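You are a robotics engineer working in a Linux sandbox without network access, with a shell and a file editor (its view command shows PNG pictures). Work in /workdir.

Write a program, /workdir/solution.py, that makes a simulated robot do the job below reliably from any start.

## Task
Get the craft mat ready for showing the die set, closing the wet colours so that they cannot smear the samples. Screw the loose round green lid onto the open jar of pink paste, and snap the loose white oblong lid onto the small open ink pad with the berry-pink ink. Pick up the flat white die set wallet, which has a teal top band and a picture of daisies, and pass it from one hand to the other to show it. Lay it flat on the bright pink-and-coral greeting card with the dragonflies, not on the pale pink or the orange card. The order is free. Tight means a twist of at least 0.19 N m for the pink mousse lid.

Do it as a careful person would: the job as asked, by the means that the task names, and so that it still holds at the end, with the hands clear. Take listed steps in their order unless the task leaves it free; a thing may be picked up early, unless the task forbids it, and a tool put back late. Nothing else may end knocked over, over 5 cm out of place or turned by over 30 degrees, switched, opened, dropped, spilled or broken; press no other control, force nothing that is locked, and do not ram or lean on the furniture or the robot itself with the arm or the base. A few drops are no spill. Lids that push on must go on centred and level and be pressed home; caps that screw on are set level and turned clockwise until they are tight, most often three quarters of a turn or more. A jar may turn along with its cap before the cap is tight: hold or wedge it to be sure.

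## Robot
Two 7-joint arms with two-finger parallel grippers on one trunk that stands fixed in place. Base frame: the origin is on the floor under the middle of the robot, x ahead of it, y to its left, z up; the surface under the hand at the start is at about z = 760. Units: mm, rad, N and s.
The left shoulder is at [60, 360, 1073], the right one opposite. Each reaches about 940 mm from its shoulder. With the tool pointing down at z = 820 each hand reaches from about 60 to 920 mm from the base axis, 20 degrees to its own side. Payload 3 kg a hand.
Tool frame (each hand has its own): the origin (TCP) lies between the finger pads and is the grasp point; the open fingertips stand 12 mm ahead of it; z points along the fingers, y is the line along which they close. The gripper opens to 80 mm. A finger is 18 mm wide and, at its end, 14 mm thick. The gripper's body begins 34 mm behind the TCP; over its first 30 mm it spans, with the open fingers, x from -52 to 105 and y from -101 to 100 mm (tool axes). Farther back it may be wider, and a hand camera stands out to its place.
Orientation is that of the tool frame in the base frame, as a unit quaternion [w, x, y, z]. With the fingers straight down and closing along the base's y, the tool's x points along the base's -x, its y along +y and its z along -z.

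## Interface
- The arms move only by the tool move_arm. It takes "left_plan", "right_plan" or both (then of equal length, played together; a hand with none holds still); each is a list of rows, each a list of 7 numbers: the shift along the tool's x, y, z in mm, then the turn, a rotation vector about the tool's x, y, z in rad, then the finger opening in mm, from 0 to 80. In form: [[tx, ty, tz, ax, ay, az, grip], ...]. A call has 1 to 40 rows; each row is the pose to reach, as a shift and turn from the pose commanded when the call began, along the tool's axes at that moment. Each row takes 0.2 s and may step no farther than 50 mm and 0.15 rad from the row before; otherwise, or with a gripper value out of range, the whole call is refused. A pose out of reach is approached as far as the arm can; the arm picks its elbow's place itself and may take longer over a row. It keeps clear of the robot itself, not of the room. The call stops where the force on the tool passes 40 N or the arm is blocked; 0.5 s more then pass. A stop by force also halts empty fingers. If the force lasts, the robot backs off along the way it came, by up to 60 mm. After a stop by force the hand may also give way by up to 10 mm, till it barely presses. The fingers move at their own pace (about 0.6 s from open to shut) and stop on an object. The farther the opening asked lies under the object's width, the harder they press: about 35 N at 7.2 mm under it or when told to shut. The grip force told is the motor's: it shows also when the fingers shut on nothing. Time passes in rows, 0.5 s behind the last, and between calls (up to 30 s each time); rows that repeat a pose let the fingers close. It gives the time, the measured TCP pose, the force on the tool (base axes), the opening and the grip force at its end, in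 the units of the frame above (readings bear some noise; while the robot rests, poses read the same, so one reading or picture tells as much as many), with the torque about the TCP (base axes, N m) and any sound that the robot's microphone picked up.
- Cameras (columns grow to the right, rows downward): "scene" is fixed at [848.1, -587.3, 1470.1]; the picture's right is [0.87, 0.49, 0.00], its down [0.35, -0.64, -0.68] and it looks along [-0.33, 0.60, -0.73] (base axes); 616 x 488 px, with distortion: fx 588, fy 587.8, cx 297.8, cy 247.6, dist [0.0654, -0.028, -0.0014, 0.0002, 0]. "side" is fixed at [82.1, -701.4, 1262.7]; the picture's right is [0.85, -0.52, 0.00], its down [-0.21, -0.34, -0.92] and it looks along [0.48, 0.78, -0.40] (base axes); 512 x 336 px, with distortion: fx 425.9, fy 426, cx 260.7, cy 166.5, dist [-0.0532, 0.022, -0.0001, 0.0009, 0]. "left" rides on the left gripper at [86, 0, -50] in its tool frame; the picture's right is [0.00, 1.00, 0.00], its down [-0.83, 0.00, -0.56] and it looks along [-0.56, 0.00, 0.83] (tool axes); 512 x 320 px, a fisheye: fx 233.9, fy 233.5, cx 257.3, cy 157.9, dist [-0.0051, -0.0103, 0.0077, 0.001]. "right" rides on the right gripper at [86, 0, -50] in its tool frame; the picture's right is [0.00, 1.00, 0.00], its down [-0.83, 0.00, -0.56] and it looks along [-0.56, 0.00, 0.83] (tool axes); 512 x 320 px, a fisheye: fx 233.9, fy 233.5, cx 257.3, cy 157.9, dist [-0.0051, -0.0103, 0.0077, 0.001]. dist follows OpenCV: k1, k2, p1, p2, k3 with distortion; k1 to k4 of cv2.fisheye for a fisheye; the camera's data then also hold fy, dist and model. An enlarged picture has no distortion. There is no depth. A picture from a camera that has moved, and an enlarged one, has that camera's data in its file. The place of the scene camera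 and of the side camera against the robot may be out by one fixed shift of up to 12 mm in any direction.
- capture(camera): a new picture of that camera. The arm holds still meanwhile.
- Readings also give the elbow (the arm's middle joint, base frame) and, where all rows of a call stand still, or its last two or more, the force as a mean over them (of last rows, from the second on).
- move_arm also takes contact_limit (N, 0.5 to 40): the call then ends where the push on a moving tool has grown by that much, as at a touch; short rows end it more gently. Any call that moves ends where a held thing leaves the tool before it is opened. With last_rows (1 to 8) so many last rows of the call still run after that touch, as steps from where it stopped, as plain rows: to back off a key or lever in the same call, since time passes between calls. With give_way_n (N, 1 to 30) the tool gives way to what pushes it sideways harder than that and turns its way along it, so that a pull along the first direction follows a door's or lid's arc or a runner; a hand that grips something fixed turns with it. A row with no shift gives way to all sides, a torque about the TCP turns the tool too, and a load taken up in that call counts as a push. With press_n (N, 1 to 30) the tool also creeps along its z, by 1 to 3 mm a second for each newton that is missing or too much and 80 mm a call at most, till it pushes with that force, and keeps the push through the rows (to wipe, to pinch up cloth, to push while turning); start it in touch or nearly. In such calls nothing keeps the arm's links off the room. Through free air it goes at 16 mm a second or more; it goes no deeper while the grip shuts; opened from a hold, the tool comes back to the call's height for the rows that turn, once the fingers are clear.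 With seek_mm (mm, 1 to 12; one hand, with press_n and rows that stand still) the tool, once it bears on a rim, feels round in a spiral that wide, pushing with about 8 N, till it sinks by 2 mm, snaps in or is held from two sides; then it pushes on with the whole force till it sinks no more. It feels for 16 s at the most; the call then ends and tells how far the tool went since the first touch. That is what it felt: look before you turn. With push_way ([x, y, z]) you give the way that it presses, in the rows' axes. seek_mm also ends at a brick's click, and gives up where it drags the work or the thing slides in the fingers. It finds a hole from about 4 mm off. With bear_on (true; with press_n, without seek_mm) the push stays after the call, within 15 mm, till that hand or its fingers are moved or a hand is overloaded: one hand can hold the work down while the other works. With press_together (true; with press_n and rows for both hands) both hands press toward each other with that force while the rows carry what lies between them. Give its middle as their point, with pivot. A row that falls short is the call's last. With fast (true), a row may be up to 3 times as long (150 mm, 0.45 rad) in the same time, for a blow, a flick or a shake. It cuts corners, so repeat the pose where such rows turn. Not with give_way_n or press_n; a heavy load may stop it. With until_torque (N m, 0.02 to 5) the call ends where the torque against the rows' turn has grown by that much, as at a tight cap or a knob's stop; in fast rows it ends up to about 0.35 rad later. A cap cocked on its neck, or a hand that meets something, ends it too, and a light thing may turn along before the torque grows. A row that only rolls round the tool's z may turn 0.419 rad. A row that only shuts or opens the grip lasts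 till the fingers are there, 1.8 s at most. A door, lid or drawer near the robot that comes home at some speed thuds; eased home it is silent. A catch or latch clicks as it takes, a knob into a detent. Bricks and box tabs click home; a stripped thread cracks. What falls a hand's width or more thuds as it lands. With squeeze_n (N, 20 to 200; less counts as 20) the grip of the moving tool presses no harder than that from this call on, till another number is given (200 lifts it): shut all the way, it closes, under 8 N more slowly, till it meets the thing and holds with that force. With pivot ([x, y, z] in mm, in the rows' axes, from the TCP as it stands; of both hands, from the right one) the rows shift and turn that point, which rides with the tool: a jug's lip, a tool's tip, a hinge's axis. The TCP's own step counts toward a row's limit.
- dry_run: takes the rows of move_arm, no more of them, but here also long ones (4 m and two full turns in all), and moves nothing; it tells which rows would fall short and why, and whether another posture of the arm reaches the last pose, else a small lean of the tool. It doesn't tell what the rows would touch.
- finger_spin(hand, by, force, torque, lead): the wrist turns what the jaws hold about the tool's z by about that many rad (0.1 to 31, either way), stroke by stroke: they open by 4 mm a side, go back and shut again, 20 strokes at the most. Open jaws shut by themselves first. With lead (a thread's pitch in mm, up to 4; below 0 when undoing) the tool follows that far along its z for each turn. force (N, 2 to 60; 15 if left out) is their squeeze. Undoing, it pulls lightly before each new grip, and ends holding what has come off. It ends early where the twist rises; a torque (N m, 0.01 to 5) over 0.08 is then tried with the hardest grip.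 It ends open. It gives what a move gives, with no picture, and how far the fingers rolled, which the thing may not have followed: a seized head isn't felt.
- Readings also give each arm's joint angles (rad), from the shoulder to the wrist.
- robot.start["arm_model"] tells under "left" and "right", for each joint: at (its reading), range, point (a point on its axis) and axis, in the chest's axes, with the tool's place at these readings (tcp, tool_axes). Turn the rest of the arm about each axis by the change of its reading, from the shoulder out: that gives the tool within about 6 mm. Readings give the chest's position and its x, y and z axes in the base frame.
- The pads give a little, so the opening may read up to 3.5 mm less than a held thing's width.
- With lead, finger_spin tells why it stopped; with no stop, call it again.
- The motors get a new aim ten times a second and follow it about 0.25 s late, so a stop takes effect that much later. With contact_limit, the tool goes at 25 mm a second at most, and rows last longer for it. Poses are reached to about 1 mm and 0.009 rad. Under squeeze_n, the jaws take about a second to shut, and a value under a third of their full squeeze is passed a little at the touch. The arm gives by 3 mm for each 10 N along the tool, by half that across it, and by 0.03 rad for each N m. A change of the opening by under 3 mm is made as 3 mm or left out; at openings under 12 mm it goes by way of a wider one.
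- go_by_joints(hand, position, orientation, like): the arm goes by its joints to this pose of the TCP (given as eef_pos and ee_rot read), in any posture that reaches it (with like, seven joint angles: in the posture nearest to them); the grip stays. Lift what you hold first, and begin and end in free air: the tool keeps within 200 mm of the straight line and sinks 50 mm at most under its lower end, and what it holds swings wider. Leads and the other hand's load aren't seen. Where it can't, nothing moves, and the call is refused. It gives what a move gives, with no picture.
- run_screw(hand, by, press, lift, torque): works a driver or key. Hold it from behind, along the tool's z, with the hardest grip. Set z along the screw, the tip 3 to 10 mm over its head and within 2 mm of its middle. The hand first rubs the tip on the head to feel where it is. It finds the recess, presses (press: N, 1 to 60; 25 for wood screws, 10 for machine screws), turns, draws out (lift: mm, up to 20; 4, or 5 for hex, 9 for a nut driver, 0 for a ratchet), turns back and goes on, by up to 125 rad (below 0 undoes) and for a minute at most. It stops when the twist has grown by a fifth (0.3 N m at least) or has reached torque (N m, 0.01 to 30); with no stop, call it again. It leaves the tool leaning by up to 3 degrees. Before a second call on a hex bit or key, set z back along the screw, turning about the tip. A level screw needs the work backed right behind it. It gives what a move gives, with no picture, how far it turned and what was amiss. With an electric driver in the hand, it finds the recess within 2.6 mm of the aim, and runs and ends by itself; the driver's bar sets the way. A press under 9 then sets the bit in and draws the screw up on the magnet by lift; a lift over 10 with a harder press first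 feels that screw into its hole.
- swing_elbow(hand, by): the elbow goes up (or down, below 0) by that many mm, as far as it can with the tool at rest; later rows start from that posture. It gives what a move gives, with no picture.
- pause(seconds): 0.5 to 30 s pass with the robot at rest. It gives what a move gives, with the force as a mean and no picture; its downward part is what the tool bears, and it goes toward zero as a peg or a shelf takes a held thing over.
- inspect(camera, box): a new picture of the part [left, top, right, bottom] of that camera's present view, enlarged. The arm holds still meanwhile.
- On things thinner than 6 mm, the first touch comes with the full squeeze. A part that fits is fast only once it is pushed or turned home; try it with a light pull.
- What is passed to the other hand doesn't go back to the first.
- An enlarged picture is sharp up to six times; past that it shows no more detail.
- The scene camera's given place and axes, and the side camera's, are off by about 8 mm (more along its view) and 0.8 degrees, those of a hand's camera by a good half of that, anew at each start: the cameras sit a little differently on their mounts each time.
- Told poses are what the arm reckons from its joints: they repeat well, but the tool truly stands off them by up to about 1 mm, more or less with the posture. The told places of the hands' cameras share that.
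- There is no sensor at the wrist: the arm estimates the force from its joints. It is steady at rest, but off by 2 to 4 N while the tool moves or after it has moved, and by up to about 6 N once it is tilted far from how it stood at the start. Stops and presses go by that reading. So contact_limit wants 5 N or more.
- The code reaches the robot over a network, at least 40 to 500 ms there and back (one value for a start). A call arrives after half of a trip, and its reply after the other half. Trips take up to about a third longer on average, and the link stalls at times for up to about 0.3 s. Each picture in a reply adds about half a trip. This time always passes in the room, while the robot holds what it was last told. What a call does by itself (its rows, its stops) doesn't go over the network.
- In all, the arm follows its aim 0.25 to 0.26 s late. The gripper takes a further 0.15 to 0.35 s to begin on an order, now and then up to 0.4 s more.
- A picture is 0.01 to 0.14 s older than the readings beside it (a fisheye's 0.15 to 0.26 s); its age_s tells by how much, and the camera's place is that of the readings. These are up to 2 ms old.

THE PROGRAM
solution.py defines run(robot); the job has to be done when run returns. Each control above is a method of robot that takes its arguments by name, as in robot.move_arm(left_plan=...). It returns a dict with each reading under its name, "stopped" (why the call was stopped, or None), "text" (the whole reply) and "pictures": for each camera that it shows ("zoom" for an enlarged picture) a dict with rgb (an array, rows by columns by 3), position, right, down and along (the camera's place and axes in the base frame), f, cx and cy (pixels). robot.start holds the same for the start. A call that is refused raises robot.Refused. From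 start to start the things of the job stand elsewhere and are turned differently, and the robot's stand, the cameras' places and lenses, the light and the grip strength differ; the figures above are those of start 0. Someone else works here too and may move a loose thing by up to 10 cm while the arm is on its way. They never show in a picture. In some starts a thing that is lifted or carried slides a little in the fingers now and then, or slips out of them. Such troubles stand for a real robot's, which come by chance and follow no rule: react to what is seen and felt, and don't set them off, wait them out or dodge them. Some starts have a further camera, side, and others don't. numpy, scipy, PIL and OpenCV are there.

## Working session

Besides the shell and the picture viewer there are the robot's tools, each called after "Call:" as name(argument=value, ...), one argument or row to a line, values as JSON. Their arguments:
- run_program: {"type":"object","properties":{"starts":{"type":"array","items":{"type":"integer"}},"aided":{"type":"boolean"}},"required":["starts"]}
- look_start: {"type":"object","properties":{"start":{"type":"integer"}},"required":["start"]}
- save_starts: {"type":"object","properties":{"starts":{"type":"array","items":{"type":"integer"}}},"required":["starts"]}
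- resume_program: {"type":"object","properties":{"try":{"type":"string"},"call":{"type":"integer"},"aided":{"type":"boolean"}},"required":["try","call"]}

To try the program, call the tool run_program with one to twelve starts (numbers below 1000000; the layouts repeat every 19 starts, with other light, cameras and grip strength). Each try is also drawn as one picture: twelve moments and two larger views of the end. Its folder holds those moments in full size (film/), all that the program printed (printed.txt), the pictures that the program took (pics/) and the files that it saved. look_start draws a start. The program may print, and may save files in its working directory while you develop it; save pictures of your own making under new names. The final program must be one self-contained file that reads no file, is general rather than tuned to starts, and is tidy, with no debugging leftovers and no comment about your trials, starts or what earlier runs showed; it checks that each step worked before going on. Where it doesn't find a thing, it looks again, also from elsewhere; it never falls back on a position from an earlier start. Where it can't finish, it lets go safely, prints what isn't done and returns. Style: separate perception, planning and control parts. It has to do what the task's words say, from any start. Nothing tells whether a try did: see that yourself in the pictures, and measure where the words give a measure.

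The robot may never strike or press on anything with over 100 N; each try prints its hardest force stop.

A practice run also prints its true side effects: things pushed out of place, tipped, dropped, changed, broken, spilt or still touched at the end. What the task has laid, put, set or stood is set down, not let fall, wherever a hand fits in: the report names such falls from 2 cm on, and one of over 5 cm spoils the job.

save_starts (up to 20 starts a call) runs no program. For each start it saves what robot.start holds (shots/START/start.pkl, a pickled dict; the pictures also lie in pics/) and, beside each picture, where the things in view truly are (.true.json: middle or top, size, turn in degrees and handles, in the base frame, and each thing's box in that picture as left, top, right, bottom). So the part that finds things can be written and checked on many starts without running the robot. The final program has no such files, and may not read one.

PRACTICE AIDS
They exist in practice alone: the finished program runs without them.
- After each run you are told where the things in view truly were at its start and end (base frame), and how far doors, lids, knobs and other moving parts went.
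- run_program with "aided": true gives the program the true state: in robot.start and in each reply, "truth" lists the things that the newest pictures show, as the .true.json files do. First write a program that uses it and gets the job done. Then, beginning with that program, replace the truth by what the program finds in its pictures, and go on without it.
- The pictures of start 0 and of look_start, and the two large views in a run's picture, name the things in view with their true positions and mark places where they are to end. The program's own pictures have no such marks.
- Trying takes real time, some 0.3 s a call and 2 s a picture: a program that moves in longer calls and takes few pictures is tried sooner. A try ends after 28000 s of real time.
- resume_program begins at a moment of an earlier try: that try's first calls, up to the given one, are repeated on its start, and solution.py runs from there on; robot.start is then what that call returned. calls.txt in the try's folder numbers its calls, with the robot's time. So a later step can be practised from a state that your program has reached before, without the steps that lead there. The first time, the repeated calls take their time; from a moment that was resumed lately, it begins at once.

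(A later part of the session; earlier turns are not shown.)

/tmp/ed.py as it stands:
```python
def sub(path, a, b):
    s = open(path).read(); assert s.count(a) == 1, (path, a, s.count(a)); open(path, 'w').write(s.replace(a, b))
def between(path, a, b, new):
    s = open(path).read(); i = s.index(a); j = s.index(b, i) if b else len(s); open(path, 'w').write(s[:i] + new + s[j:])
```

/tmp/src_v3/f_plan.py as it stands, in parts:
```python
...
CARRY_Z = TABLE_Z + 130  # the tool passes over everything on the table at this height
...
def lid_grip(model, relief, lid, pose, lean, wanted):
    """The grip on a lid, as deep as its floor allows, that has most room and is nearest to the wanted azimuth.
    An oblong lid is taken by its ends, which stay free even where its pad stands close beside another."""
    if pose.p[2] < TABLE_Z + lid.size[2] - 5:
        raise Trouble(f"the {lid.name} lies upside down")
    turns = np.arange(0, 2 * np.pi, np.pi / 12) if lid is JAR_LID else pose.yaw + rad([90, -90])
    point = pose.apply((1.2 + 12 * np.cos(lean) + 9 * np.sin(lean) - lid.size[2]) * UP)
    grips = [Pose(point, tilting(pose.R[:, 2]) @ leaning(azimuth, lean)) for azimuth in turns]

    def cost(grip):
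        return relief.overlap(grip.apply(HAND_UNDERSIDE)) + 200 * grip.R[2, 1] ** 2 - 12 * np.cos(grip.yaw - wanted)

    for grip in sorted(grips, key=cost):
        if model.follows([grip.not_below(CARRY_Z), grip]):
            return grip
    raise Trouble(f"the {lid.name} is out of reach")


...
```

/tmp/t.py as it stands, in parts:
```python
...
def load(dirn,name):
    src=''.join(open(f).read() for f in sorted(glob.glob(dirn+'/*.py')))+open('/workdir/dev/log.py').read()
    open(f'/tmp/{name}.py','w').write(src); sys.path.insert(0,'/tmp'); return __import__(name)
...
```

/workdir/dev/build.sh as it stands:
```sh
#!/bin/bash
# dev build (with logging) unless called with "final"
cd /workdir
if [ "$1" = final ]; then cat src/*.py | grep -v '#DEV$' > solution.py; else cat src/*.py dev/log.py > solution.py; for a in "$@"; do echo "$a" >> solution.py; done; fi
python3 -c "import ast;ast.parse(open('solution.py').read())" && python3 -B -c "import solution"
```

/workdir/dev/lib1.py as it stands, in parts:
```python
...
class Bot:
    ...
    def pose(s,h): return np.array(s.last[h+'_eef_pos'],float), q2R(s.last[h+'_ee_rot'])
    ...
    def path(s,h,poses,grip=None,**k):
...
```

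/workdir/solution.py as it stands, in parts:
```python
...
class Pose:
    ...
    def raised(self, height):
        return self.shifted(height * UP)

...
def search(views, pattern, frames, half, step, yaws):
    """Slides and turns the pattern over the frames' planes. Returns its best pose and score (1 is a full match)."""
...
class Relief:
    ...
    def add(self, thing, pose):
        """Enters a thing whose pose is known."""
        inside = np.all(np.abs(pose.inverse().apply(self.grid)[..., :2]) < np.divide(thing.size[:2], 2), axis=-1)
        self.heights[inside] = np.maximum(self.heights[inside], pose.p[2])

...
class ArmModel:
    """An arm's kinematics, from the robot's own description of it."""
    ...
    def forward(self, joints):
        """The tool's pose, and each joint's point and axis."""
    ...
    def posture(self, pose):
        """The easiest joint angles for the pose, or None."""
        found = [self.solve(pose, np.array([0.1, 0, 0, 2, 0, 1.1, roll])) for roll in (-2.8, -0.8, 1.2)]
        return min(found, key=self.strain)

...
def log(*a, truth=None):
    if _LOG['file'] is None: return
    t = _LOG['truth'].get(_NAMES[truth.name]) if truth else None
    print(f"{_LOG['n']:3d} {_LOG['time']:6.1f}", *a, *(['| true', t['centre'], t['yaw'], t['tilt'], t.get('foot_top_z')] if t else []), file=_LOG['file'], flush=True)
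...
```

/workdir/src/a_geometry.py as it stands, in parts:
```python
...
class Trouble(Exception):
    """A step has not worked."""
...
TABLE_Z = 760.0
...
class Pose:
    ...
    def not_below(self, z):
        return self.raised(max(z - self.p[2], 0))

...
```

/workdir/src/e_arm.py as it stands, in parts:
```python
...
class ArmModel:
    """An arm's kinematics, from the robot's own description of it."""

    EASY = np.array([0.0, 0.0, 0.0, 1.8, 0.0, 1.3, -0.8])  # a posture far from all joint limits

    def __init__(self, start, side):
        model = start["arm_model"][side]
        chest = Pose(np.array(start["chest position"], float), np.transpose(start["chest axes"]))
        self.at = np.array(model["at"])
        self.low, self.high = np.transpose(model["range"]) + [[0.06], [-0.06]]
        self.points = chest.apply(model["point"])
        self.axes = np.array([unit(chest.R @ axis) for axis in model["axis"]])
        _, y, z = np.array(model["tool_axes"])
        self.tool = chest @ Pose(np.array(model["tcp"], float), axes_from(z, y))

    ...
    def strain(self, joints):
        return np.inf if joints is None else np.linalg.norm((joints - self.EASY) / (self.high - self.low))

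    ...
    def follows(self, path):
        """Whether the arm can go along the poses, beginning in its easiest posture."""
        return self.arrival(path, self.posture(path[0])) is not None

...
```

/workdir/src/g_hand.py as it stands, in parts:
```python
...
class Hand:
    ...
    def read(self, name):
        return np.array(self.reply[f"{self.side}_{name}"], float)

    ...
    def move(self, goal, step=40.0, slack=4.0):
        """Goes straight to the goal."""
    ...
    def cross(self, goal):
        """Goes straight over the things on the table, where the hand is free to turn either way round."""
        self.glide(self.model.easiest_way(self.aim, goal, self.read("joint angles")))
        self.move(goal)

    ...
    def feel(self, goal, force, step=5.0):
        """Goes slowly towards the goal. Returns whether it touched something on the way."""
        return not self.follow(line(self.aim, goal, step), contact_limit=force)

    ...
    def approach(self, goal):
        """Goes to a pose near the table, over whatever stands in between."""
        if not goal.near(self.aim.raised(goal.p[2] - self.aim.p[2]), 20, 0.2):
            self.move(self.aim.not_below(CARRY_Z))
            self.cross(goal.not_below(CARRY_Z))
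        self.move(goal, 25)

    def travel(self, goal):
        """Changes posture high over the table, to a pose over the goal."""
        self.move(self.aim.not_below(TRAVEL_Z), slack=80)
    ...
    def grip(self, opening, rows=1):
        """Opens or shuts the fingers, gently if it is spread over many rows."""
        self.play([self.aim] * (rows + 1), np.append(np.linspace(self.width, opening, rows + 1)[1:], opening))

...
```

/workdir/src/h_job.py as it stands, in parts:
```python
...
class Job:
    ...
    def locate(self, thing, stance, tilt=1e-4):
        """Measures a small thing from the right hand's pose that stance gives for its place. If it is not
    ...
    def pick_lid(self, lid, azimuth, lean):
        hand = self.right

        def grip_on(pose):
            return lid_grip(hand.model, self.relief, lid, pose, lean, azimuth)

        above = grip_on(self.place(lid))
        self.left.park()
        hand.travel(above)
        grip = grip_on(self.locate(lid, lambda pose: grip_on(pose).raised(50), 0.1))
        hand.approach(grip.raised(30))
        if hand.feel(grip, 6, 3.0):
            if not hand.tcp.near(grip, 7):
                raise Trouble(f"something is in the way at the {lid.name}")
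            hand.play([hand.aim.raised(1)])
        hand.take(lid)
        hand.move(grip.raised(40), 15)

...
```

View /tmp/v.png

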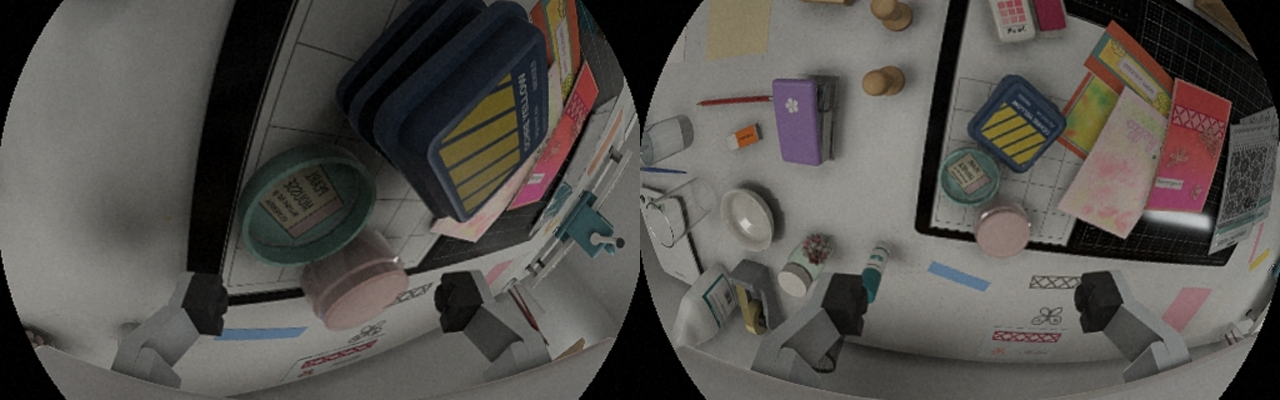

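```bash
cd /workdir; awk '$1>=383 && $1<=394' runs/026_start227/log.txt | cut -c1-200; cat > /tmp/t4.py <<'E'
import sys,pickle,glob,re,numpy as np
sys.path.insert(0,'/workdir')
import solution as S
from solution import *
st=pickle.load(open('/workdir/shots/8/start.pkl','rb'))
m=ArmModel(st,'right')
# all logged travel goals of the right hand: joints -> pose -> posture under both biases
seen=set()
for f in sorted(glob.glob('/workdir/runs/023_*/log.txt')+glob.glob('/workdir/runs/026_start3*/log.txt')):
    for l in open(f):
        mm=re.search(r'\. r <(.*?)> .* q \[(.*?)\] joints',l)
        if not mm: continue
        q=np.array([float(x) for x in mm.group(2).split()])
        if tuple(q) in seen: continue
        seen.add(tuple(q)); pose=m.forward(q)[0]
        out=[]
        for e in (-0.8,-1.4):
            m.EASY=np.array([0,0,0,1.8,0,1.3,e]); out.append(m.posture(pose))
        if out[0] is None or out[1] is None or np.abs(out[0]-out[1]).max()>0.01: print(f[-16:-8],mm.group(1),q,out)
print(len(seen))
E
bash dev/build.sh; python3 -B /tmp/t4.py
```

```text
383  696.4   measure green lid 0.52 <[ 789.8 -149.1  784.8] yaw 136.8 tilt 10.5> | true [791.0, -151.0, 773.0] -133.0 180 [766.0, 779.0]
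383  696.4 MOVED green lid <[ 791.2 -151.4  779.1] yaw 143.1 tilt 0.0> None
384  698.9     . r <[ 795.4 -168.2  867.6] yaw 104.9 tilt 155.1> miss 0.5 0.003 w 79.8 0.1 F [-1.9  1.3 -1. ] q [0.1 1.  0.1 1.1 0.4 1.1 1.3]   
385  700.5     . r <[ 795.2 -168.2 1010.8] yaw 104.9 tilt 155.1> miss 1.0 0.003 w 79.8 0.0 F [-0.7  0.1 -1.6] q [0.1 0.8 0.1 1.  0.4 1.4 1.4]   
386  704.7     . r <[ 766.9 -218.  1010. ] yaw -110.0 tilt 179.8> miss 0.3 0.004 w 79.8 0.0 F [ 0.   0.5 -0.3] q [ 0.1  0.6  0.1  1.4 -0.   1.2 -1. ] joints  
388  707.6     . r <[ 753.6 -157.8 1009.7] yaw -170.2 tilt 170.1> miss 0.4 0.004 w 79.8 0.1 F [ 0.  -0.5 -1.4] q [0.3 0.8 0.  1.1 0.  1.5 0.1] joints  
389  707.6   find green lid 0.85 <[ 788.4 -156.9  779.5] yaw 142.3 tilt 40.0>
390  715.4     . r <[ 783.8 -154.1  890.3] yaw 115.3 tilt 117.7> miss 0.8 0.004 w 79.8 0.1 F [ 1.2 -1.3  0.5] q [-0.1  0.8  0.3  1.6  1.3  0.8  0.5]   
391  716.8     . r <[ 786.6 -156.3  839.9] yaw 114.9 tilt 117.4> miss 10.4 0.016 w 78.5 0.1 F [ 4.  -3.5 20.3] q [-0.1  0.9  0.3  1.5  1.3  0.8  0.5]   heard: pop
392  717.9     . r <[ 785.4 -155.9  832.5] yaw 113.5 tilt 118.3> miss 3.2 0.03 w 79.8 0.1 F [-0.1 -0.7  0.3] q [-0.1  0.9  0.3  1.5  1.3  0.8  0.5]  STOP heard: snap / stops so far: 1, the hardest at 
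392  717.9 TROUBLE close_jar the right arm stopped in row 1 (right hand): the force on the tool passed its limit at 40 N (the readings are from after the stop); the commanded pose is now the measured 
394  721.0     . r <[ 785.3 -156.1  832.5] yaw 113.6 tilt 118.3> miss 0.2 0.003 w 79.8 0.1 F [-0.2 -0.7  1.1] q [-0.1  0.9  0.3  1.5  1.3  0.8  0.5]   stops so far: 1, the hardest at 40 N
start121 [ 615.7 -264.  1050.4] yaw -129.9 tilt 179.8 [-0.   0.1  0.2  2.  -0.   1.  -0.7] [array([ 0.12,  0.1 ,  0.07,  2.  ,  0.02,  1.  , -0.71]), array([ 0.15,  0.1 ,  0.05,  2.  ,  0.02,  1.  , -0.71])]
start121 [ 742.5 -183.6 1036. ] yaw -59.6 tilt 170.0 [ 0.2  0.5  0.2  1.5 -0.3  1.2 -1.7] [array([ 0.24,  0.5 ,  0.15,  1.5 , -0.28,  1.2 , -1.71]), array([ 0.31,  0.49,  0.06,  1.5 , -0.23,  1.19, -1.74])]
start121 [ 449.4 -119.9 1009.8] yaw -89.5 tilt 179.8 [ 0.3 -0.2  0.3  2.5  0.1  0.9 -1.1] [array([ 0.37, -0.2 ,  0.23,  2.5 ,  0.08,  0.9 , -1.09]), array([ 0.27, -0.2 ,  0.33,  2.5 ,  0.11,  0.9 , -1.11])]
start121 [ 448.9   -0.2 1010.1] yaw 45.1 tilt 155.1 [ 0.7 -0.1  0.   2.5  0.1  0.3 -3.2] [array([ 0.72, -0.1 , -0.02,  2.5 ,  0.1 ,  0.3 , -3.2 ]), array([ 0.45, -0.1 ,  0.25,  2.5 ,  0.17,  0.3 , -3.25])]
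start121 [ 388.7  125.5 1133.2] yaw -110.0 tilt 179.8 [ 0.6  0.1  0.4  1.8 -0.   1.3 -0.2] [array([ 0.51,  0.1 ,  0.49,  1.8 , -0.01,  1.3 , -0.19]), array([ 0.61,  0.1 ,  0.39,  1.8 ,  0.  ,  1.3 , -0.2 ])]
start122 [ 387.9  125.9 1133.3] yaw -110.0 tilt 179.9 [ 0.5  0.1  0.5  1.8 -0.   1.3 -0.2] [array([ 0.51,  0.1 ,  0.49,  1.8 ,  0.  ,  1.3 , -0.2 ]), array([ 0.61,  0.09,  0.38,  1.8 ,  0.01,  1.3 , -0.21])]
start123 [ 449.5 -120.3 1010.3] yaw -89.7 tilt 179.8 [ 0.3 -0.2  0.2  2.5  0.1  0.9 -1.1] [array([ 0.32, -0.2 ,  0.18,  2.5 ,  0.1 ,  0.9 , -1.1 ]), array([ 0.23, -0.2 ,  0.27,  2.5 ,  0.12,  0.9 , -1.11])]
start124 [ 399.9 -119.7 1010.8] yaw -88.9 tilt 180.0 [ 0.4 -0.3  0.2  2.6  0.1  0.9 -1. ] [array([ 0.37, -0.3 ,  0.23,  2.6 ,  0.11,  0.9 , -1.01]), array([ 0.25, -0.31,  0.35,  2.6 ,  0.16,  0.91, -1.05])]
start127 [ 399.8 -169.2 1010.4] yaw -91.5 tilt 179.7 [ 0.3 -0.4  0.2  2.7  0.1  0.9 -1.1] [array([ 0.33, -0.4 ,  0.17,  2.7 ,  0.09,  0.9 , -1.09]), array([ 0.2 , -0.41,  0.3 ,  2.7 ,  0.15,  0.9 , -1.14])]
start304 [ 339.7   67.1 1137. ] yaw -110.0 tilt 179.7 [ 0.4 -0.2  0.5  2.1  0.1  1.2 -0.3] [array([ 0.45, -0.19,  0.45,  2.1 ,  0.09,  1.2 , -0.29]), array([ 0.29, -0.21,  0.6 ,  2.1 ,  0.13,  1.2 , -0.32])]
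48
```

```bash
cd /workdir; python3 - <<'E'
exec(open('/tmp/ed.py').read())
sub('src/e_arm.py','''    EASY = np.array([0.0, 0.0, 0.0, 1.8, 0.0, 1.3, -0.8])  # a posture far from all joint limits

''','''    # Postures far from all joint limits. The right wrist is kept wound back, as it has to turn a lid clockwise.
    EASY = {"left": [0.0, 0.0, 0.0, 1.8, 0.0, 1.3, -0.8], "right": [0.0, 0.0, 0.0, 1.8, 0.0, 1.3, -1.5]}

''')
sub('src/e_arm.py','''        self.at = np.array(model["at"])
''','''        self.at, self.easy = np.array(model["at"]), np.array(self.EASY[side])
''')
sub('src/e_arm.py','(joints - self.EASY)','(joints - self.easy)')
sub('src/f_plan.py','''    if pose.p[2] < TABLE_Z + lid.size[2] - 5:
        raise Trouble(f"the {lid.name} lies upside down")
''','''    if pose.p[2] - lid.size[1] / 2 * np.sin(pose.tilt) - lid.size[2] * np.cos(pose.tilt) < TABLE_Z - 8:
        raise Trouble(f"the {lid.name} lies upside down")
''')
sub('src/f_plan.py','''        if model.follows([grip.not_below(CARRY_Z), grip]):
            return grip
    raise Trouble(f"the {lid.name} is out''','''        if grip.R[2, 2] < -0.7 and model.follows([grip.not_below(CARRY_Z), grip]):
            return grip
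    raise Trouble(f"the {lid.name} is out''')
sub('src/g_hand.py','''            self.cross(goal.not_below(CARRY_Z))
        self.move(goal, 25)
''','''            self.cross(goal.not_below(CARRY_Z))
        if goal.p[2] < self.aim.p[2] - 10 and self.feel(goal, 12, 20.0):
            raise Trouble(f"something is in the {self.side} hand's way")
        self.move(goal, 25)
''')
E
grep -h "find white lid\|find green lid" runs/023_*/log.txt runs/019_*/log.txt runs/026_start3*/log.txt | awk '$1<27' | sed 's/.*find //' | awk '{print $1,$2,$0}' | python3 -c "
import sys,re
d={}
for l in sys.stdin:
    z=float(re.search(r'<\[(.*?)\]',l).group(1).split()[2]); d.setdefault(l.split()[0],[]).append(z)
for k,v in d.items(): print(k,len(v),min(v),max(v))
"; grep -h "MOVED\|INJECT shift" runs/02[56]_*/log.txt | grep "lid" | cut -c1-100 | grep -i "shift" ; sed -n '/def lid_grip/,/^def pad_stance/p' src/f_plan.py
```

```text
def lid_grip(model, relief, lid, pose, lean, wanted):
    """The grip on a lid, as deep as its floor allows, that has most room and is nearest to the wanted azimuth.
    An oblong lid is taken by its ends, which stay free even where its pad stands close beside another."""
    if pose.p[2] - lid.size[1] / 2 * np.sin(pose.tilt) - lid.size[2] * np.cos(pose.tilt) < TABLE_Z - 8:
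        raise Trouble(f"the {lid.name} lies upside down")
    turns = np.arange(0, 2 * np.pi, np.pi / 12) if lid is JAR_LID else pose.yaw + rad([90, -90])
    point = pose.apply((1.2 + 12 * np.cos(lean) + 9 * np.sin(lean) - lid.size[2]) * UP)
    grips = [Pose(point, tilting(pose.R[:, 2]) @ leaning(azimuth, lean)) for azimuth in turns]

    def cost(grip):
        return relief.overlap(grip.apply(HAND_UNDERSIDE)) + 200 * grip.R[2, 1] ** 2 - 12 * np.cos(grip.yaw - wanted)

    for grip in sorted(grips, key=cost):
        if grip.R[2, 2] < -0.7 and model.follows([grip.not_below(CARRY_Z), grip]):
            return grip
    raise Trouble(f"the {lid.name} is out of reach")


def pad_stance(model, pad):Traceback (most recent call last):
  File "<string>", line 5, in <module>
    z=float(re.search(r'<\[(.*?)\]',l).group(1).split()[2]); d.setdefault(l.split()[0],[]).append(z)
            ^^^^^^^^^^^^^^^^^^^^^^^^^^^^^^^^
AttributeError: 'NoneType' object has no attribute 'group'
```

```bash
cd /workdir; python3 - <<'E'
exec(open('/tmp/ed.py').read())
sub('src/f_plan.py','''    if pose.p[2] - lid.size[1] / 2 * np.sin(pose.tilt) - lid.size[2] * np.cos(pose.tilt) < TABLE_Z - 8:
        raise Trouble(f"the {lid.name} lies upside down")
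''','')
sub('src/h_job.py','''        grip = grip_on(self.locate(lid, lambda pose: grip_on(pose).raised(50), 0.1))
''','''        seen = self.locate(lid, lambda pose: grip_on(pose).raised(50), 0.1)
        if seen.p[2] < TABLE_Z + lid.size[2] - 4:
            raise Trouble(f"the {lid.name} lies upside down")
        grip = grip_on(seen)
''')
E
grep -h "measure white lid\|measure green lid" runs/023_*/log.txt runs/019_*/log.txt runs/026_start3*/log.txt | python3 -c "
import sys,re
d={}
for l in sys.stdin:
    m=re.search(r'measure (\w+) lid \S+ <\[(.*?)\]',l)
    if m:
        z=float(m.group(2).split()[2])
        if z<778: d.setdefault(m.group(1),[]).append(z)
for k,v in d.items(): print(k,len(v),min(v),max(v))
"; cat > dev/faults3.py <<'E'
FAULTS = {
 225: dict(only='jar', drop=('JAR_LID', 'right', 4, 1.0)),
 240: dict(only='jar', drop=('JAR_LID', 'right', 6, 1.0)),
 241: dict(only='jar', drop=('JAR_LID', 'right', 7, 0.5)),
 242: dict(only='ink', drop=('PAD_LID', 'right', 7, 0.5)),
}
E
cat src/*.py dev/log.py dev/faults3.py dev/fault.py > solution.py; python3 -B -c "import solution"; python3 -B /tmp/t.py | cut -c1-60
```

```text
white 21 770.9 772.9
green 21 772.2 774.0
0 [(array([22., 25.]), array([-66.,   0.]), ['xxxxx', 'xxxxx
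1 same (array([39., 25.]), array([-66.,   0.]))
2 [(array([22., 25.]), array([-66.,   0.]), ['xxxxx', 'xxxxx
3 same (array([21., 25.]), array([-66.,   0.]))
4 same (array([43., 25.]), array([-66.,   0.]))
5 same (array([36., 25.]), array([-66.,   0.]))
6 same (array([46., 25.]), array([-66.,   0.]))
7 same (array([39., 25.]), array([-66.,   0.]))
8 same (array([44., 25.]), array([-66.,   0.]))
9 same (array([44., 25.]), array([-66.,   0.]))
10 same (array([45., 25.]), array([-66.,   0.]))
11 same (array([43., 25.]), array([-66.,   0.]))
12 same (array([40., 25.]), array([-66.,   0.]))
13 [(array([23., 25.]), array([-66.,   0.]), ['xxxxx', 'xxxx
14 same (array([39., 25.]), array([-66.,   0.]))
15 same (array([42., 30.]), array([-66.,   0.]))
16 same (array([44., 25.]), array([-66.,   0.]))
17 same (array([45., 25.]), array([-66.,   0.]))
18 same (array([43., 25.]), array([-66.,   0.]))
```

Call:
run_program(
  starts=[225,240,241,242,319],
  aided=true,
)

```text
start 225: the program ran to its end; ended at 474 s after 216 calls; force stops 0; side effects: none; picture: runs/027_start225/film.png
truly, at the start (base frame, mm): pink mousse jar middle [785.0, -106.0, 784.0], turned 30.0 degrees; pink dye ink pad middle [539.0, -107.0, 773.0], turned -66.0 degrees; die set wallet middle [362.0, 180.0, 848.0], turned -90.0 degrees; dragonfly greeting card middle [646.0, 149.0, 769.0], turned -85.0 degrees; yellow blending tool middle [510.0, -255.0, 796.0], turned -90.0 degrees; pink blending tool middle [580.0, -255.0, 796.0], turned -90.0 degrees; coral dye pad lid middle [556.0, -144.0, 778.0], turned -66.0 degrees; coral dye ink pad middle [556.0, -144.0, 773.0], turned -66.0 degrees; white blending tool middle [650.0, -252.0, 796.0], turned -90.0 degrees;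 yellow pigment pad lid middle [669.0, -118.0, 815.0], turned -119.0 degrees; flower folder flap middle [639.0, 304.0, 774.0], turned to -0.0 degrees (shut 0.0, open 178.0); flower embossing folder middle [639.0, 304.0, 772.0], turned -68.0 degrees; leaf folder flap middle [607.0, 339.0, 769.0], turned to -0.0 degrees (shut 0.0, open 178.0); leaf embossing folder middle [607.0, 339.0, 767.0], turned -59.0 degrees; yellow pigment ink pad middle [669.0, -118.0, 809.0], turned -119.0 degrees; wooden stamp middle [550.0, -340.0, 772.0], turned -96.0 degrees
truly, at the end (base frame, mm): pink mousse jar middle [785.0, -106.0, 784.0], turned 30.0 degrees; pink dye ink pad middle [539.0, -107.0, 773.0], turned -66.0 degrees; die set wallet middle [362.0, 180.0, 848.0], turned -90.0 degrees; dragonfly greeting card middle [646.0, 149.0, 769.0], turned -85.0 degrees; wooden stamp middle [485.0, -355.0, 772.0], turned -82.0 degrees; die wallet cover middle [362.0, 180.0, 850.0], turned to -0.0 degrees (shut 0.0, open 178.0); wooden stamp middle [550.0, -340.0, 772.0], turned -96.0 degrees; yellow blending tool middle [510.0, -255.0, 796.0], turned -90.0 degrees; cream card panel middle [545.0, -485.0, 760.0], turned -87.0 degrees; wooden card rack middle [390.0, 180.0, 803.0], turned -90.0 degrees; pink blending tool middle [580.0, -255.0, 796.0], turned -90.0 degrees; leaf folder flap middle [607.0, 339.0, 769.0], turned to -0.0 degrees (shut 0.0, open 178.0); peach card blank front middle [560.0, 565.0, 764.0], turned to 2.4 degrees (shut 0.0, open 178.0); leaf embossing folder middle [607.0, 339.0, 767.0], turned -59.0 degrees; peach card blank middle [560.0, 565.0, 760.0], turned -92.0 degrees; leaf folder sleeve middle [634.0, 355.0, 768.0], turned -59.0 degrees
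truly, parts that move: flower folder flap turns from 0 (shut) to 178 (open) degrees: -0 at the start, -0 to -0 on the way, -0 at the end; leaf folder flap turns from 0 (shut) to 178 (open) degrees: -0 at the start, -0 to -0 on the way, -0 at the end; dragonfly greeting card front turns from 0 (shut) to 178 (open) degrees: -0 at the start, -0 to -0 on the way, -0 at the end; die wallet cover turns from 0 (shut) to 178 (open) degrees: -0 at the start, -0 to -0 on the way, -0 at the end; punch lever turns from 0 (shut) to 15 (open) degrees: -0 at the start, -0 to -0 on the way, -0 at the end; white card blank front turns from 0 (shut) to 178 (open) degrees: 2.4 at the start, 2.4 to 2.4 on the way, 2.4 at the end; pale pink greeting card front turns from 0 (shut) to 178 (open) degrees: -0 at the start, -0 to -0 on the way, -0 at the end; orange card flap turns from 0 (shut) to 178 (open) degrees: -0 at the start, -0 to -0 on the way, -0 at the end
Not done: screwing the lid tight on the jar (something is in the way at the green lid).

start 240: the program ran to its end; ended at 356 s after 196 calls; force stops 0; side effects: none; picture: runs/027_start240/film.png
truly, at the start (base frame, mm): pink mousse jar middle [794.0, -164.0, 784.0], turned 14.0 degrees; pink dye ink pad middle [539.0, -107.0, 773.0], turned -66.0 degrees; die set wallet middle [362.0, 180.0, 848.0], turned -90.0 degrees; dragonfly greeting card middle [646.0, 149.0, 769.0], turned -85.0 degrees; yellow blending tool middle [510.0, -255.0, 796.0], turned -90.0 degrees; pink blending tool middle [580.0, -255.0, 796.0], turned -90.0 degrees; wooden stamp middle [550.0, -340.0, 772.0], turned -96.0 degrees; wooden stamp middle [485.0, -355.0, 772.0], turned -82.0 degrees; white blending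 tool middle [650.0, -252.0, 796.0], turned -90.0 degrees; coral dye pad lid middle [556.0, -144.0, 778.0], turned -66.0 degrees; coral dye ink pad middle [556.0, -144.0, 773.0], turned -66.0 degrees; die wallet cover middle [362.0, 180.0, 850.0], turned to -0.0 degrees (shut 0.0, open 178.0); punch lever middle [699.0, -340.0, 807.0], turned to -0.0 degrees (shut 0.0, open 15.0); yellow pigment pad lid middle [669.0, -118.0, 815.0], turned -119.0 degrees; yellow pigment ink pad middle [669.0, -118.0, 809.0], turned -119.0 degrees; wooden card rack middle [390.0, 180.0, 803.0], turned -90.0 degrees
truly, at the end (base frame, mm): pink mousse jar middle [794.0, -162.0, 784.0], turned -27.0 degrees; pink dye ink pad middle [539.0, -107.0, 773.0], turned -66.0 degrees; die set wallet middle [362.0, 180.0, 848.0], turned -90.0 degrees; dragonfly greeting card middle [646.0, 149.0, 769.0], turned -85.0 degrees; wooden stamp middle [485.0, -355.0, 772.0], turned -82.0 degrees; die wallet cover middle [362.0, 180.0, 850.0], turned to -0.0 degrees (shut 0.0, open 178.0); wooden stamp middle [550.0, -340.0, 772.0], turned -96.0 degrees; yellow blending tool middle [510.0, -255.0, 796.0], turned -90.0 degrees; cream card panel middle [545.0, -485.0, 760.0], turned -87.0 degrees; wooden card rack middle [390.0, 180.0, 803.0], turned -90.0 degrees; pink blending tool middle [580.0, -255.0, 796.0], turned -90.0 degrees; leaf folder flap middle [607.0, 339.0, 769.0], turned to -0.0 degrees (shut 0.0, open 178.0); peach card blank front middle [560.0, 565.0, 764.0], turned to 2.4 degrees (shut 0.0, open 178.0); leaf embossing folder middle [607.0, 339.0, 767.0], turned -59.0 degrees; peach card blank middle [560.0, 565.0, 760.0], turned -92.0 degrees; leaf folder sleeve middle [634.0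, 355.0, 768.0], turned -59.0 degrees
truly, parts that move: die wallet cover turns from 0 (shut) to 178 (open) degrees: -0 at the start, -0 to -0 on the way, -0 at the end; punch lever turns from 0 (shut) to 15 (open) degrees: -0 at the start, -0 to -0 on the way, -0 at the end; dragonfly greeting card front turns from 0 (shut) to 178 (open) degrees: -0 at the start, -0 to -0 on the way, -0 at the end; orange card flap turns from 0 (shut) to 178 (open) degrees: -0 at the start, -0 to -0 on the way, -0 at the end; flower folder flap turns from 0 (shut) to 178 (open) degrees: -0 at the start, -0 to -0 on the way, -0 at the end; leaf folder flap turns from 0 (shut) to 178 (open) degrees: -0 at the start, -0 to -0 on the way, -0 at the end; pale pink greeting card front turns from 0 (shut) to 178 (open) degrees: -0 at the start, -0 to -0 on the way, -0 at the end; white card blank front turns from 0 (shut) to 178 (open) degrees: 2.4 at the start, 2.4 to 2.4 on the way, 2.4 at the end

start 241: the program ran to its end; ended at 298 s after 156 calls; force stops 0; side effects: mousse pink was pushed out of place; mousse pink/cap is still touched; picture: runs/027_start241/film.png
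truly, at the start (base frame, mm): pink mousse jar middle [782.0, -194.0, 784.0], turned -141.0 degrees; pink dye ink pad middle [539.0, -157.0, 773.0], turned -66.0 degrees; die set wallet middle [362.0, 130.0, 848.0], turned -90.0 degrees; dragonfly greeting card middle [646.0, 99.0, 769.0], turned -85.0 degrees; yellow blending tool middle [510.0, -305.0, 796.0], turned -90.0 degrees; coral dye pad lid middle [556.0, -194.0, 778.0], turned -66.0 degrees; pink blending tool middle [580.0, -305.0, 796.0], turned -90.0 degrees; coral dye ink pad middle [556.0, -194.0, 773.0], turned -66.0 degrees; pink dye pad lid middle [400.0, -170.0, 766.0], turned -90.0 degrees; die wallet cover middle [362.0, 130.0, 850.0], turned to -0.0 degrees (shut 0.0, open 178.0); yellow pigment pad lid middle [669.0, -168.0, 815.0], turned -119.0 degrees; yellow pigment ink pad middle [669.0, -168.0, 809.0], turned -119.0 degrees; white blending tool middle [650.0, -302.0, 796.0], turned -90.0 degrees; wooden stamp middle [485.0, -405.0, 772.0], turned -82.0 degrees; red pigment pad lid middle [670.0, -166.0, 797.0], turned -114.0 degrees; wooden stamp middle [550.0, -390.0, 772.0], turned -96.0 degrees
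truly, at the end (base frame, mm): pink mousse jar middle [399.0, -421.0, 926.0], turned -134.0 degrees; pink dye ink pad middle [539.0, -157.0, 773.0], turned -66.0 degrees; die set wallet middle [362.0, 130.0, 848.0], turned -90.0 degrees; dragonfly greeting card middle [646.0, 99.0, 769.0], turned -85.0 degrees; pink mousse lid middle [399.0, -421.0, 945.0], turned -90.0 degrees; wooden stamp middle [485.0, -405.0, 772.0], turned -82.0 degrees; yellow blending tool middle [510.0, -305.0, 796.0], turned -90.0 degrees; wooden stamp middle [550.0, -390.0, 772.0], turned -96.0 degrees; cream card panel middle [545.0, -535.0, 760.0], turned -87.0 degrees; pink blending tool middle [580.0, -305.0, 796.0], turned -90.0 degrees; pink dye pad lid middle [400.0, -170.0, 766.0], turned -90.0 degrees; white blending tool middle [650.0, -302.0, 796.0], turned -90.0 degrees; coral dye pad lid middle [556.0, -194.0, 778.0], turned -66.0 degrees; coral dye ink pad middle [556.0, -194.0, 773.0], turned -66.0 degrees; punch lever middle [699.0, -390.0, 807.0], turned to -0.0 degrees (shut 0.0, open 15.0); peach card blank front middle [560.0, 515.0, 764.0], turned to 2.4 degrees (shut 0.0, open 178.0)
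truly, parts that move: die wallet cover turns from 0 (shut) to 178 (open) degrees: -0 at the start, -0 to -0 on the way, -0 at the end; dragonfly greeting card front turns from 0 (shut) to 178 (open) degrees: -0 at the start, -0 to -0 on the way, -0 at the end; orange card flap turns from 0 (shut) to 178 (open) degrees: -0 at the start, -0 to -0 on the way, -0 at the end; flower folder flap turns from 0 (shut) to 178 (open) degrees: -0 at the start, -0 to -0 on the way, -0 at the end; leaf folder flap turns from 0 (shut) to 178 (open) degrees: -0 at the start, -0 to -0 on the way, -0 at the end; punch lever turns from 0 (shut) to 15 (open) degrees: -0 at the start, -0 to -0 on the way, -0 at the end; pale pink greeting card front turns from 0 (shut) to 178 (open) degrees: -0 at the start, -0 to -0 on the way, -0 at the end; peach card blank front turns from 0 (shut) to 178 (open) degrees: 2.4 at the start, 2.4 to 2.4 on the way, 2.4 at the end
Not done: screwing the lid tight on the jar (the jar is out of reach).

start 242: the program ran to its end; ended at 139 s after 77 calls; force stops 0; side effects: none; picture: runs/027_start242/film.png
truly, at the start (base frame, mm): pink mousse jar middle [832.0, -170.0, 784.0], turned 85.0 degrees; pink dye ink pad middle [589.0, -107.0, 773.0], turned -66.0 degrees; die set wallet middle [412.0, 180.0, 848.0], turned -90.0 degrees; dragonfly greeting card middle [696.0, 149.0, 769.0], turned -85.0 degrees; die wallet cover middle [412.0, 180.0, 850.0], turned to -0.0 degrees (shut 0.0, open 178.0); wooden card rack middle [440.0, 180.0, 803.0], turned -90.0 degrees; dragonfly greeting card front middle [696.0, 149.0, 771.0], turned to -0.0 degrees (shut 0.0, open 178.0); glass craft mat middle [695.0, 97.0, 763.0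], turned -90.0 degrees; flower folder flap middle [689.0, 304.0, 774.0], turned to -0.0 degrees (shut 0.0, open 178.0); orange card flap middle [635.0, 25.0, 768.0], turned to -0.0 degrees (shut 0.0, open 178.0); flower embossing folder middle [689.0, 304.0, 772.0], turned -68.0 degrees; leaf folder flap middle [657.0, 339.0, 769.0], turned to -0.0 degrees (shut 0.0, open 178.0); leaf embossing folder middle [657.0, 339.0, 767.0], turned -59.0 degrees; orange greeting card middle [677.0, 12.0, 767.0], turned -111.0 degrees; yellow blending tool middle [560.0, -255.0, 796.0], turned -90.0 degrees; pink mousse lid middle [450.0, 0.0, 767.0], turned -90.0 degrees
truly, at the end (base frame, mm): pink mousse jar middle [832.0, -170.0, 784.0], turned 85.0 degrees; pink dye ink pad middle [589.0, -106.0, 773.0], turned -66.0 degrees; die set wallet middle [412.0, 180.0, 848.0], turned -90.0 degrees; dragonfly greeting card middle [696.0, 149.0, 769.0], turned -85.0 degrees; die wallet cover middle [412.0, 180.0, 850.0], turned to -0.0 degrees (shut 0.0, open 178.0); wooden stamp middle [535.0, -355.0, 772.0], turned -82.0 degrees; yellow blending tool middle [560.0, -255.0, 796.0], turned -90.0 degrees; wooden stamp middle [600.0, -340.0, 772.0], turned -96.0 degrees; wooden card rack middle [440.0, 180.0, 803.0], turned -90.0 degrees; cream card panel middle [595.0, -485.0, 760.0], turned -87.0 degrees; pink blending tool middle [630.0, -255.0, 796.0], turned -90.0 degrees; peach card blank front middle [610.0, 565.0, 764.0], turned to 2.4 degrees (shut 0.0, open 178.0); peach card blank middle [610.0, 565.0, 760.0], turned -92.0 degrees; leaf folder flap middle [657.0, 339.0, 769.0], turned to -0.0 degrees (shut 0.0, open 178.0); leaf embossing folder middle [657.0, 339.0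, 767.0], turned -59.0 degrees; blue cleaning cloth middle [358.0, -692.0, 761.0], its own corners [[251.0, -595.0, 761.0], [259.0, -793.0, 761.0], [458.0, -785.0, 761.0], [450.0, -588.0, 761.0]], 100% lying open
truly, parts that move: die wallet cover turns from 0 (shut) to 178 (open) degrees: -0 at the start, -0 to -0 on the way, -0 at the end; dragonfly greeting card front turns from 0 (shut) to 178 (open) degrees: -0 at the start, -0 to -0 on the way, -0 at the end; flower folder flap turns from 0 (shut) to 178 (open) degrees: -0 at the start, -0 to -0 on the way, -0 at the end; orange card flap turns from 0 (shut) to 178 (open) degrees: -0 at the start, -0 to -0 on the way, -0 at the end; leaf folder flap turns from 0 (shut) to 178 (open) degrees: -0 at the start, -0 to -0 on the way, -0 at the end; white card blank front turns from 0 (shut) to 178 (open) degrees: 2.4 at the start, 2.4 to 2.4 on the way, 2.4 at the end; pale pink greeting card front turns from 0 (shut) to 178 (open) degrees: -0 at the start, -0 to -0 on the way, -0 at the end; peach card blank front turns from 0 (shut) to 178 (open) degrees: 2.4 at the start, 2.4 to 2.4 on the way, 2.4 at the end

start 319: the program ran to its end; ended at 418 s after 218 calls; force stops 0; side effects: none; picture: runs/027_start319/film.png
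truly, at the start (base frame, mm): pink mousse jar middle [889.0, -105.0, 784.0], turned 56.0 degrees; pink dye ink pad middle [639.0, -57.0, 773.0], turned -66.0 degrees; die set wallet middle [463.0, 230.0, 848.0], turned -90.0 degrees; dragonfly greeting card middle [747.0, 199.0, 769.0], turned -85.0 degrees; die wallet cover middle [463.0, 230.0, 850.0], turned to -0.0 degrees (shut 0.0, open 178.0); wooden card rack middle [490.0, 230.0, 803.0], turned -90.0 degrees; leaf folder flap middle [707.0, 389.0, 769.0], turned to -0.0 degrees (shut 0.0, open 178.0); leaf embossing folder middle [707.0, 389.0, 767.0], turned -59.0 degrees; flower folder flap middle [739.0, 354.0, 774.0], turned to -0.0 degrees (shut 0.0, open 178.0); flower embossing folder middle [739.0, 354.0, 772.0], turned -68.0 degrees; yellow blending tool middle [610.0, -205.0, 796.0], turned -90.0 degrees; leaf folder sleeve middle [734.0, 405.0, 768.0], turned -59.0 degrees; flower folder sleeve middle [769.0, 366.0, 773.0], turned -68.0 degrees; pink blending tool middle [680.0, -205.0, 796.0], turned -90.0 degrees; dragonfly greeting card front middle [747.0, 199.0, 771.0], turned to -0.0 degrees (shut 0.0, open 178.0); wooden stamp middle [585.0, -305.0, 772.0], turned -82.0 degrees
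truly, at the end (base frame, mm): pink mousse jar middle [890.0, -105.0, 784.0], turned 27.0 degrees; pink dye ink pad middle [640.0, -56.0, 773.0], turned -66.0 degrees; die set wallet middle [746.0, 194.0, 775.0], turned -86.0 degrees; dragonfly greeting card middle [746.0, 199.0, 770.0], turned -85.0 degrees; wooden card rack middle [490.0, 230.0, 803.0], turned -90.0 degrees; wooden stamp middle [585.0, -305.0, 772.0], turned -82.0 degrees; blue cleaning cloth middle [408.0, -642.0, 761.0], its own corners [[301.0, -545.0, 761.0], [309.0, -743.0, 761.0], [508.0, -735.0, 761.0], [500.0, -538.0, 761.0]], 100% lying open; cream card panel middle [645.0, -435.0, 760.0], turned -87.0 degrees; wooden stamp middle [650.0, -290.0, 772.0], turned -96.0 degrees; yellow blending tool middle [610.0, -205.0, 796.0], turned -90.0 degrees; white card blank front middle [635.0, -610.0, 764.0], turned to 2.4 degrees (shut 0.0, open 178.0); leaf folder flap middle [707.0, 389.0, 769.0], turned to -0.0 degrees (shut 0.0, open 178.0); white card blank middle [635.0, -610.0, 760.0], turned -92.0 degrees; leaf embossing folder middle [707.0, 389.0, 767.0], turned -59.0 degrees; peach card blank front middle [660.0, 615.0, 764.0], turned to 2.4 degrees (shut 0.0, open 178.0); peach card blank middle [660.0, 615.0, 760.0], turned -92.0 degrees
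truly, parts that move: die wallet cover turns from 0 (shut) to 178 (open) degrees: -0 at the start, -0 to -0 on the way, -0 at the end; leaf folder flap turns from 0 (shut) to 178 (open) degrees: -0 at the start, -0 to -0 on the way, -0 at the end; flower folder flap turns from 0 (shut) to 178 (open) degrees: -0 at the start, -0 to -0 on the way, -0 at the end; dragonfly greeting card front turns from 0 (shut) to 178 (open) degrees: -0 at the start, -0 to -0 on the way, -0 at the end; orange card flap turns from 0 (shut) to 178 (open) degrees: -0 at the start, -0 to -0 on the way, -0 at the end; white card blank front turns from 0 (shut) to 178 (open) degrees: 2.4 at the start, 2.4 to 2.4 on the way, 2.4 at the end; pale pink greeting card front turns from 0 (shut) to 178 (open) degrees: -0 at the start, -0 to -0 on the way, -0 at the end; peach card blank front turns from 0 (shut) to 178 (open) degrees: 2.4 at the start, 2.4 to 2.4 on the way, 2.4 at the end
```

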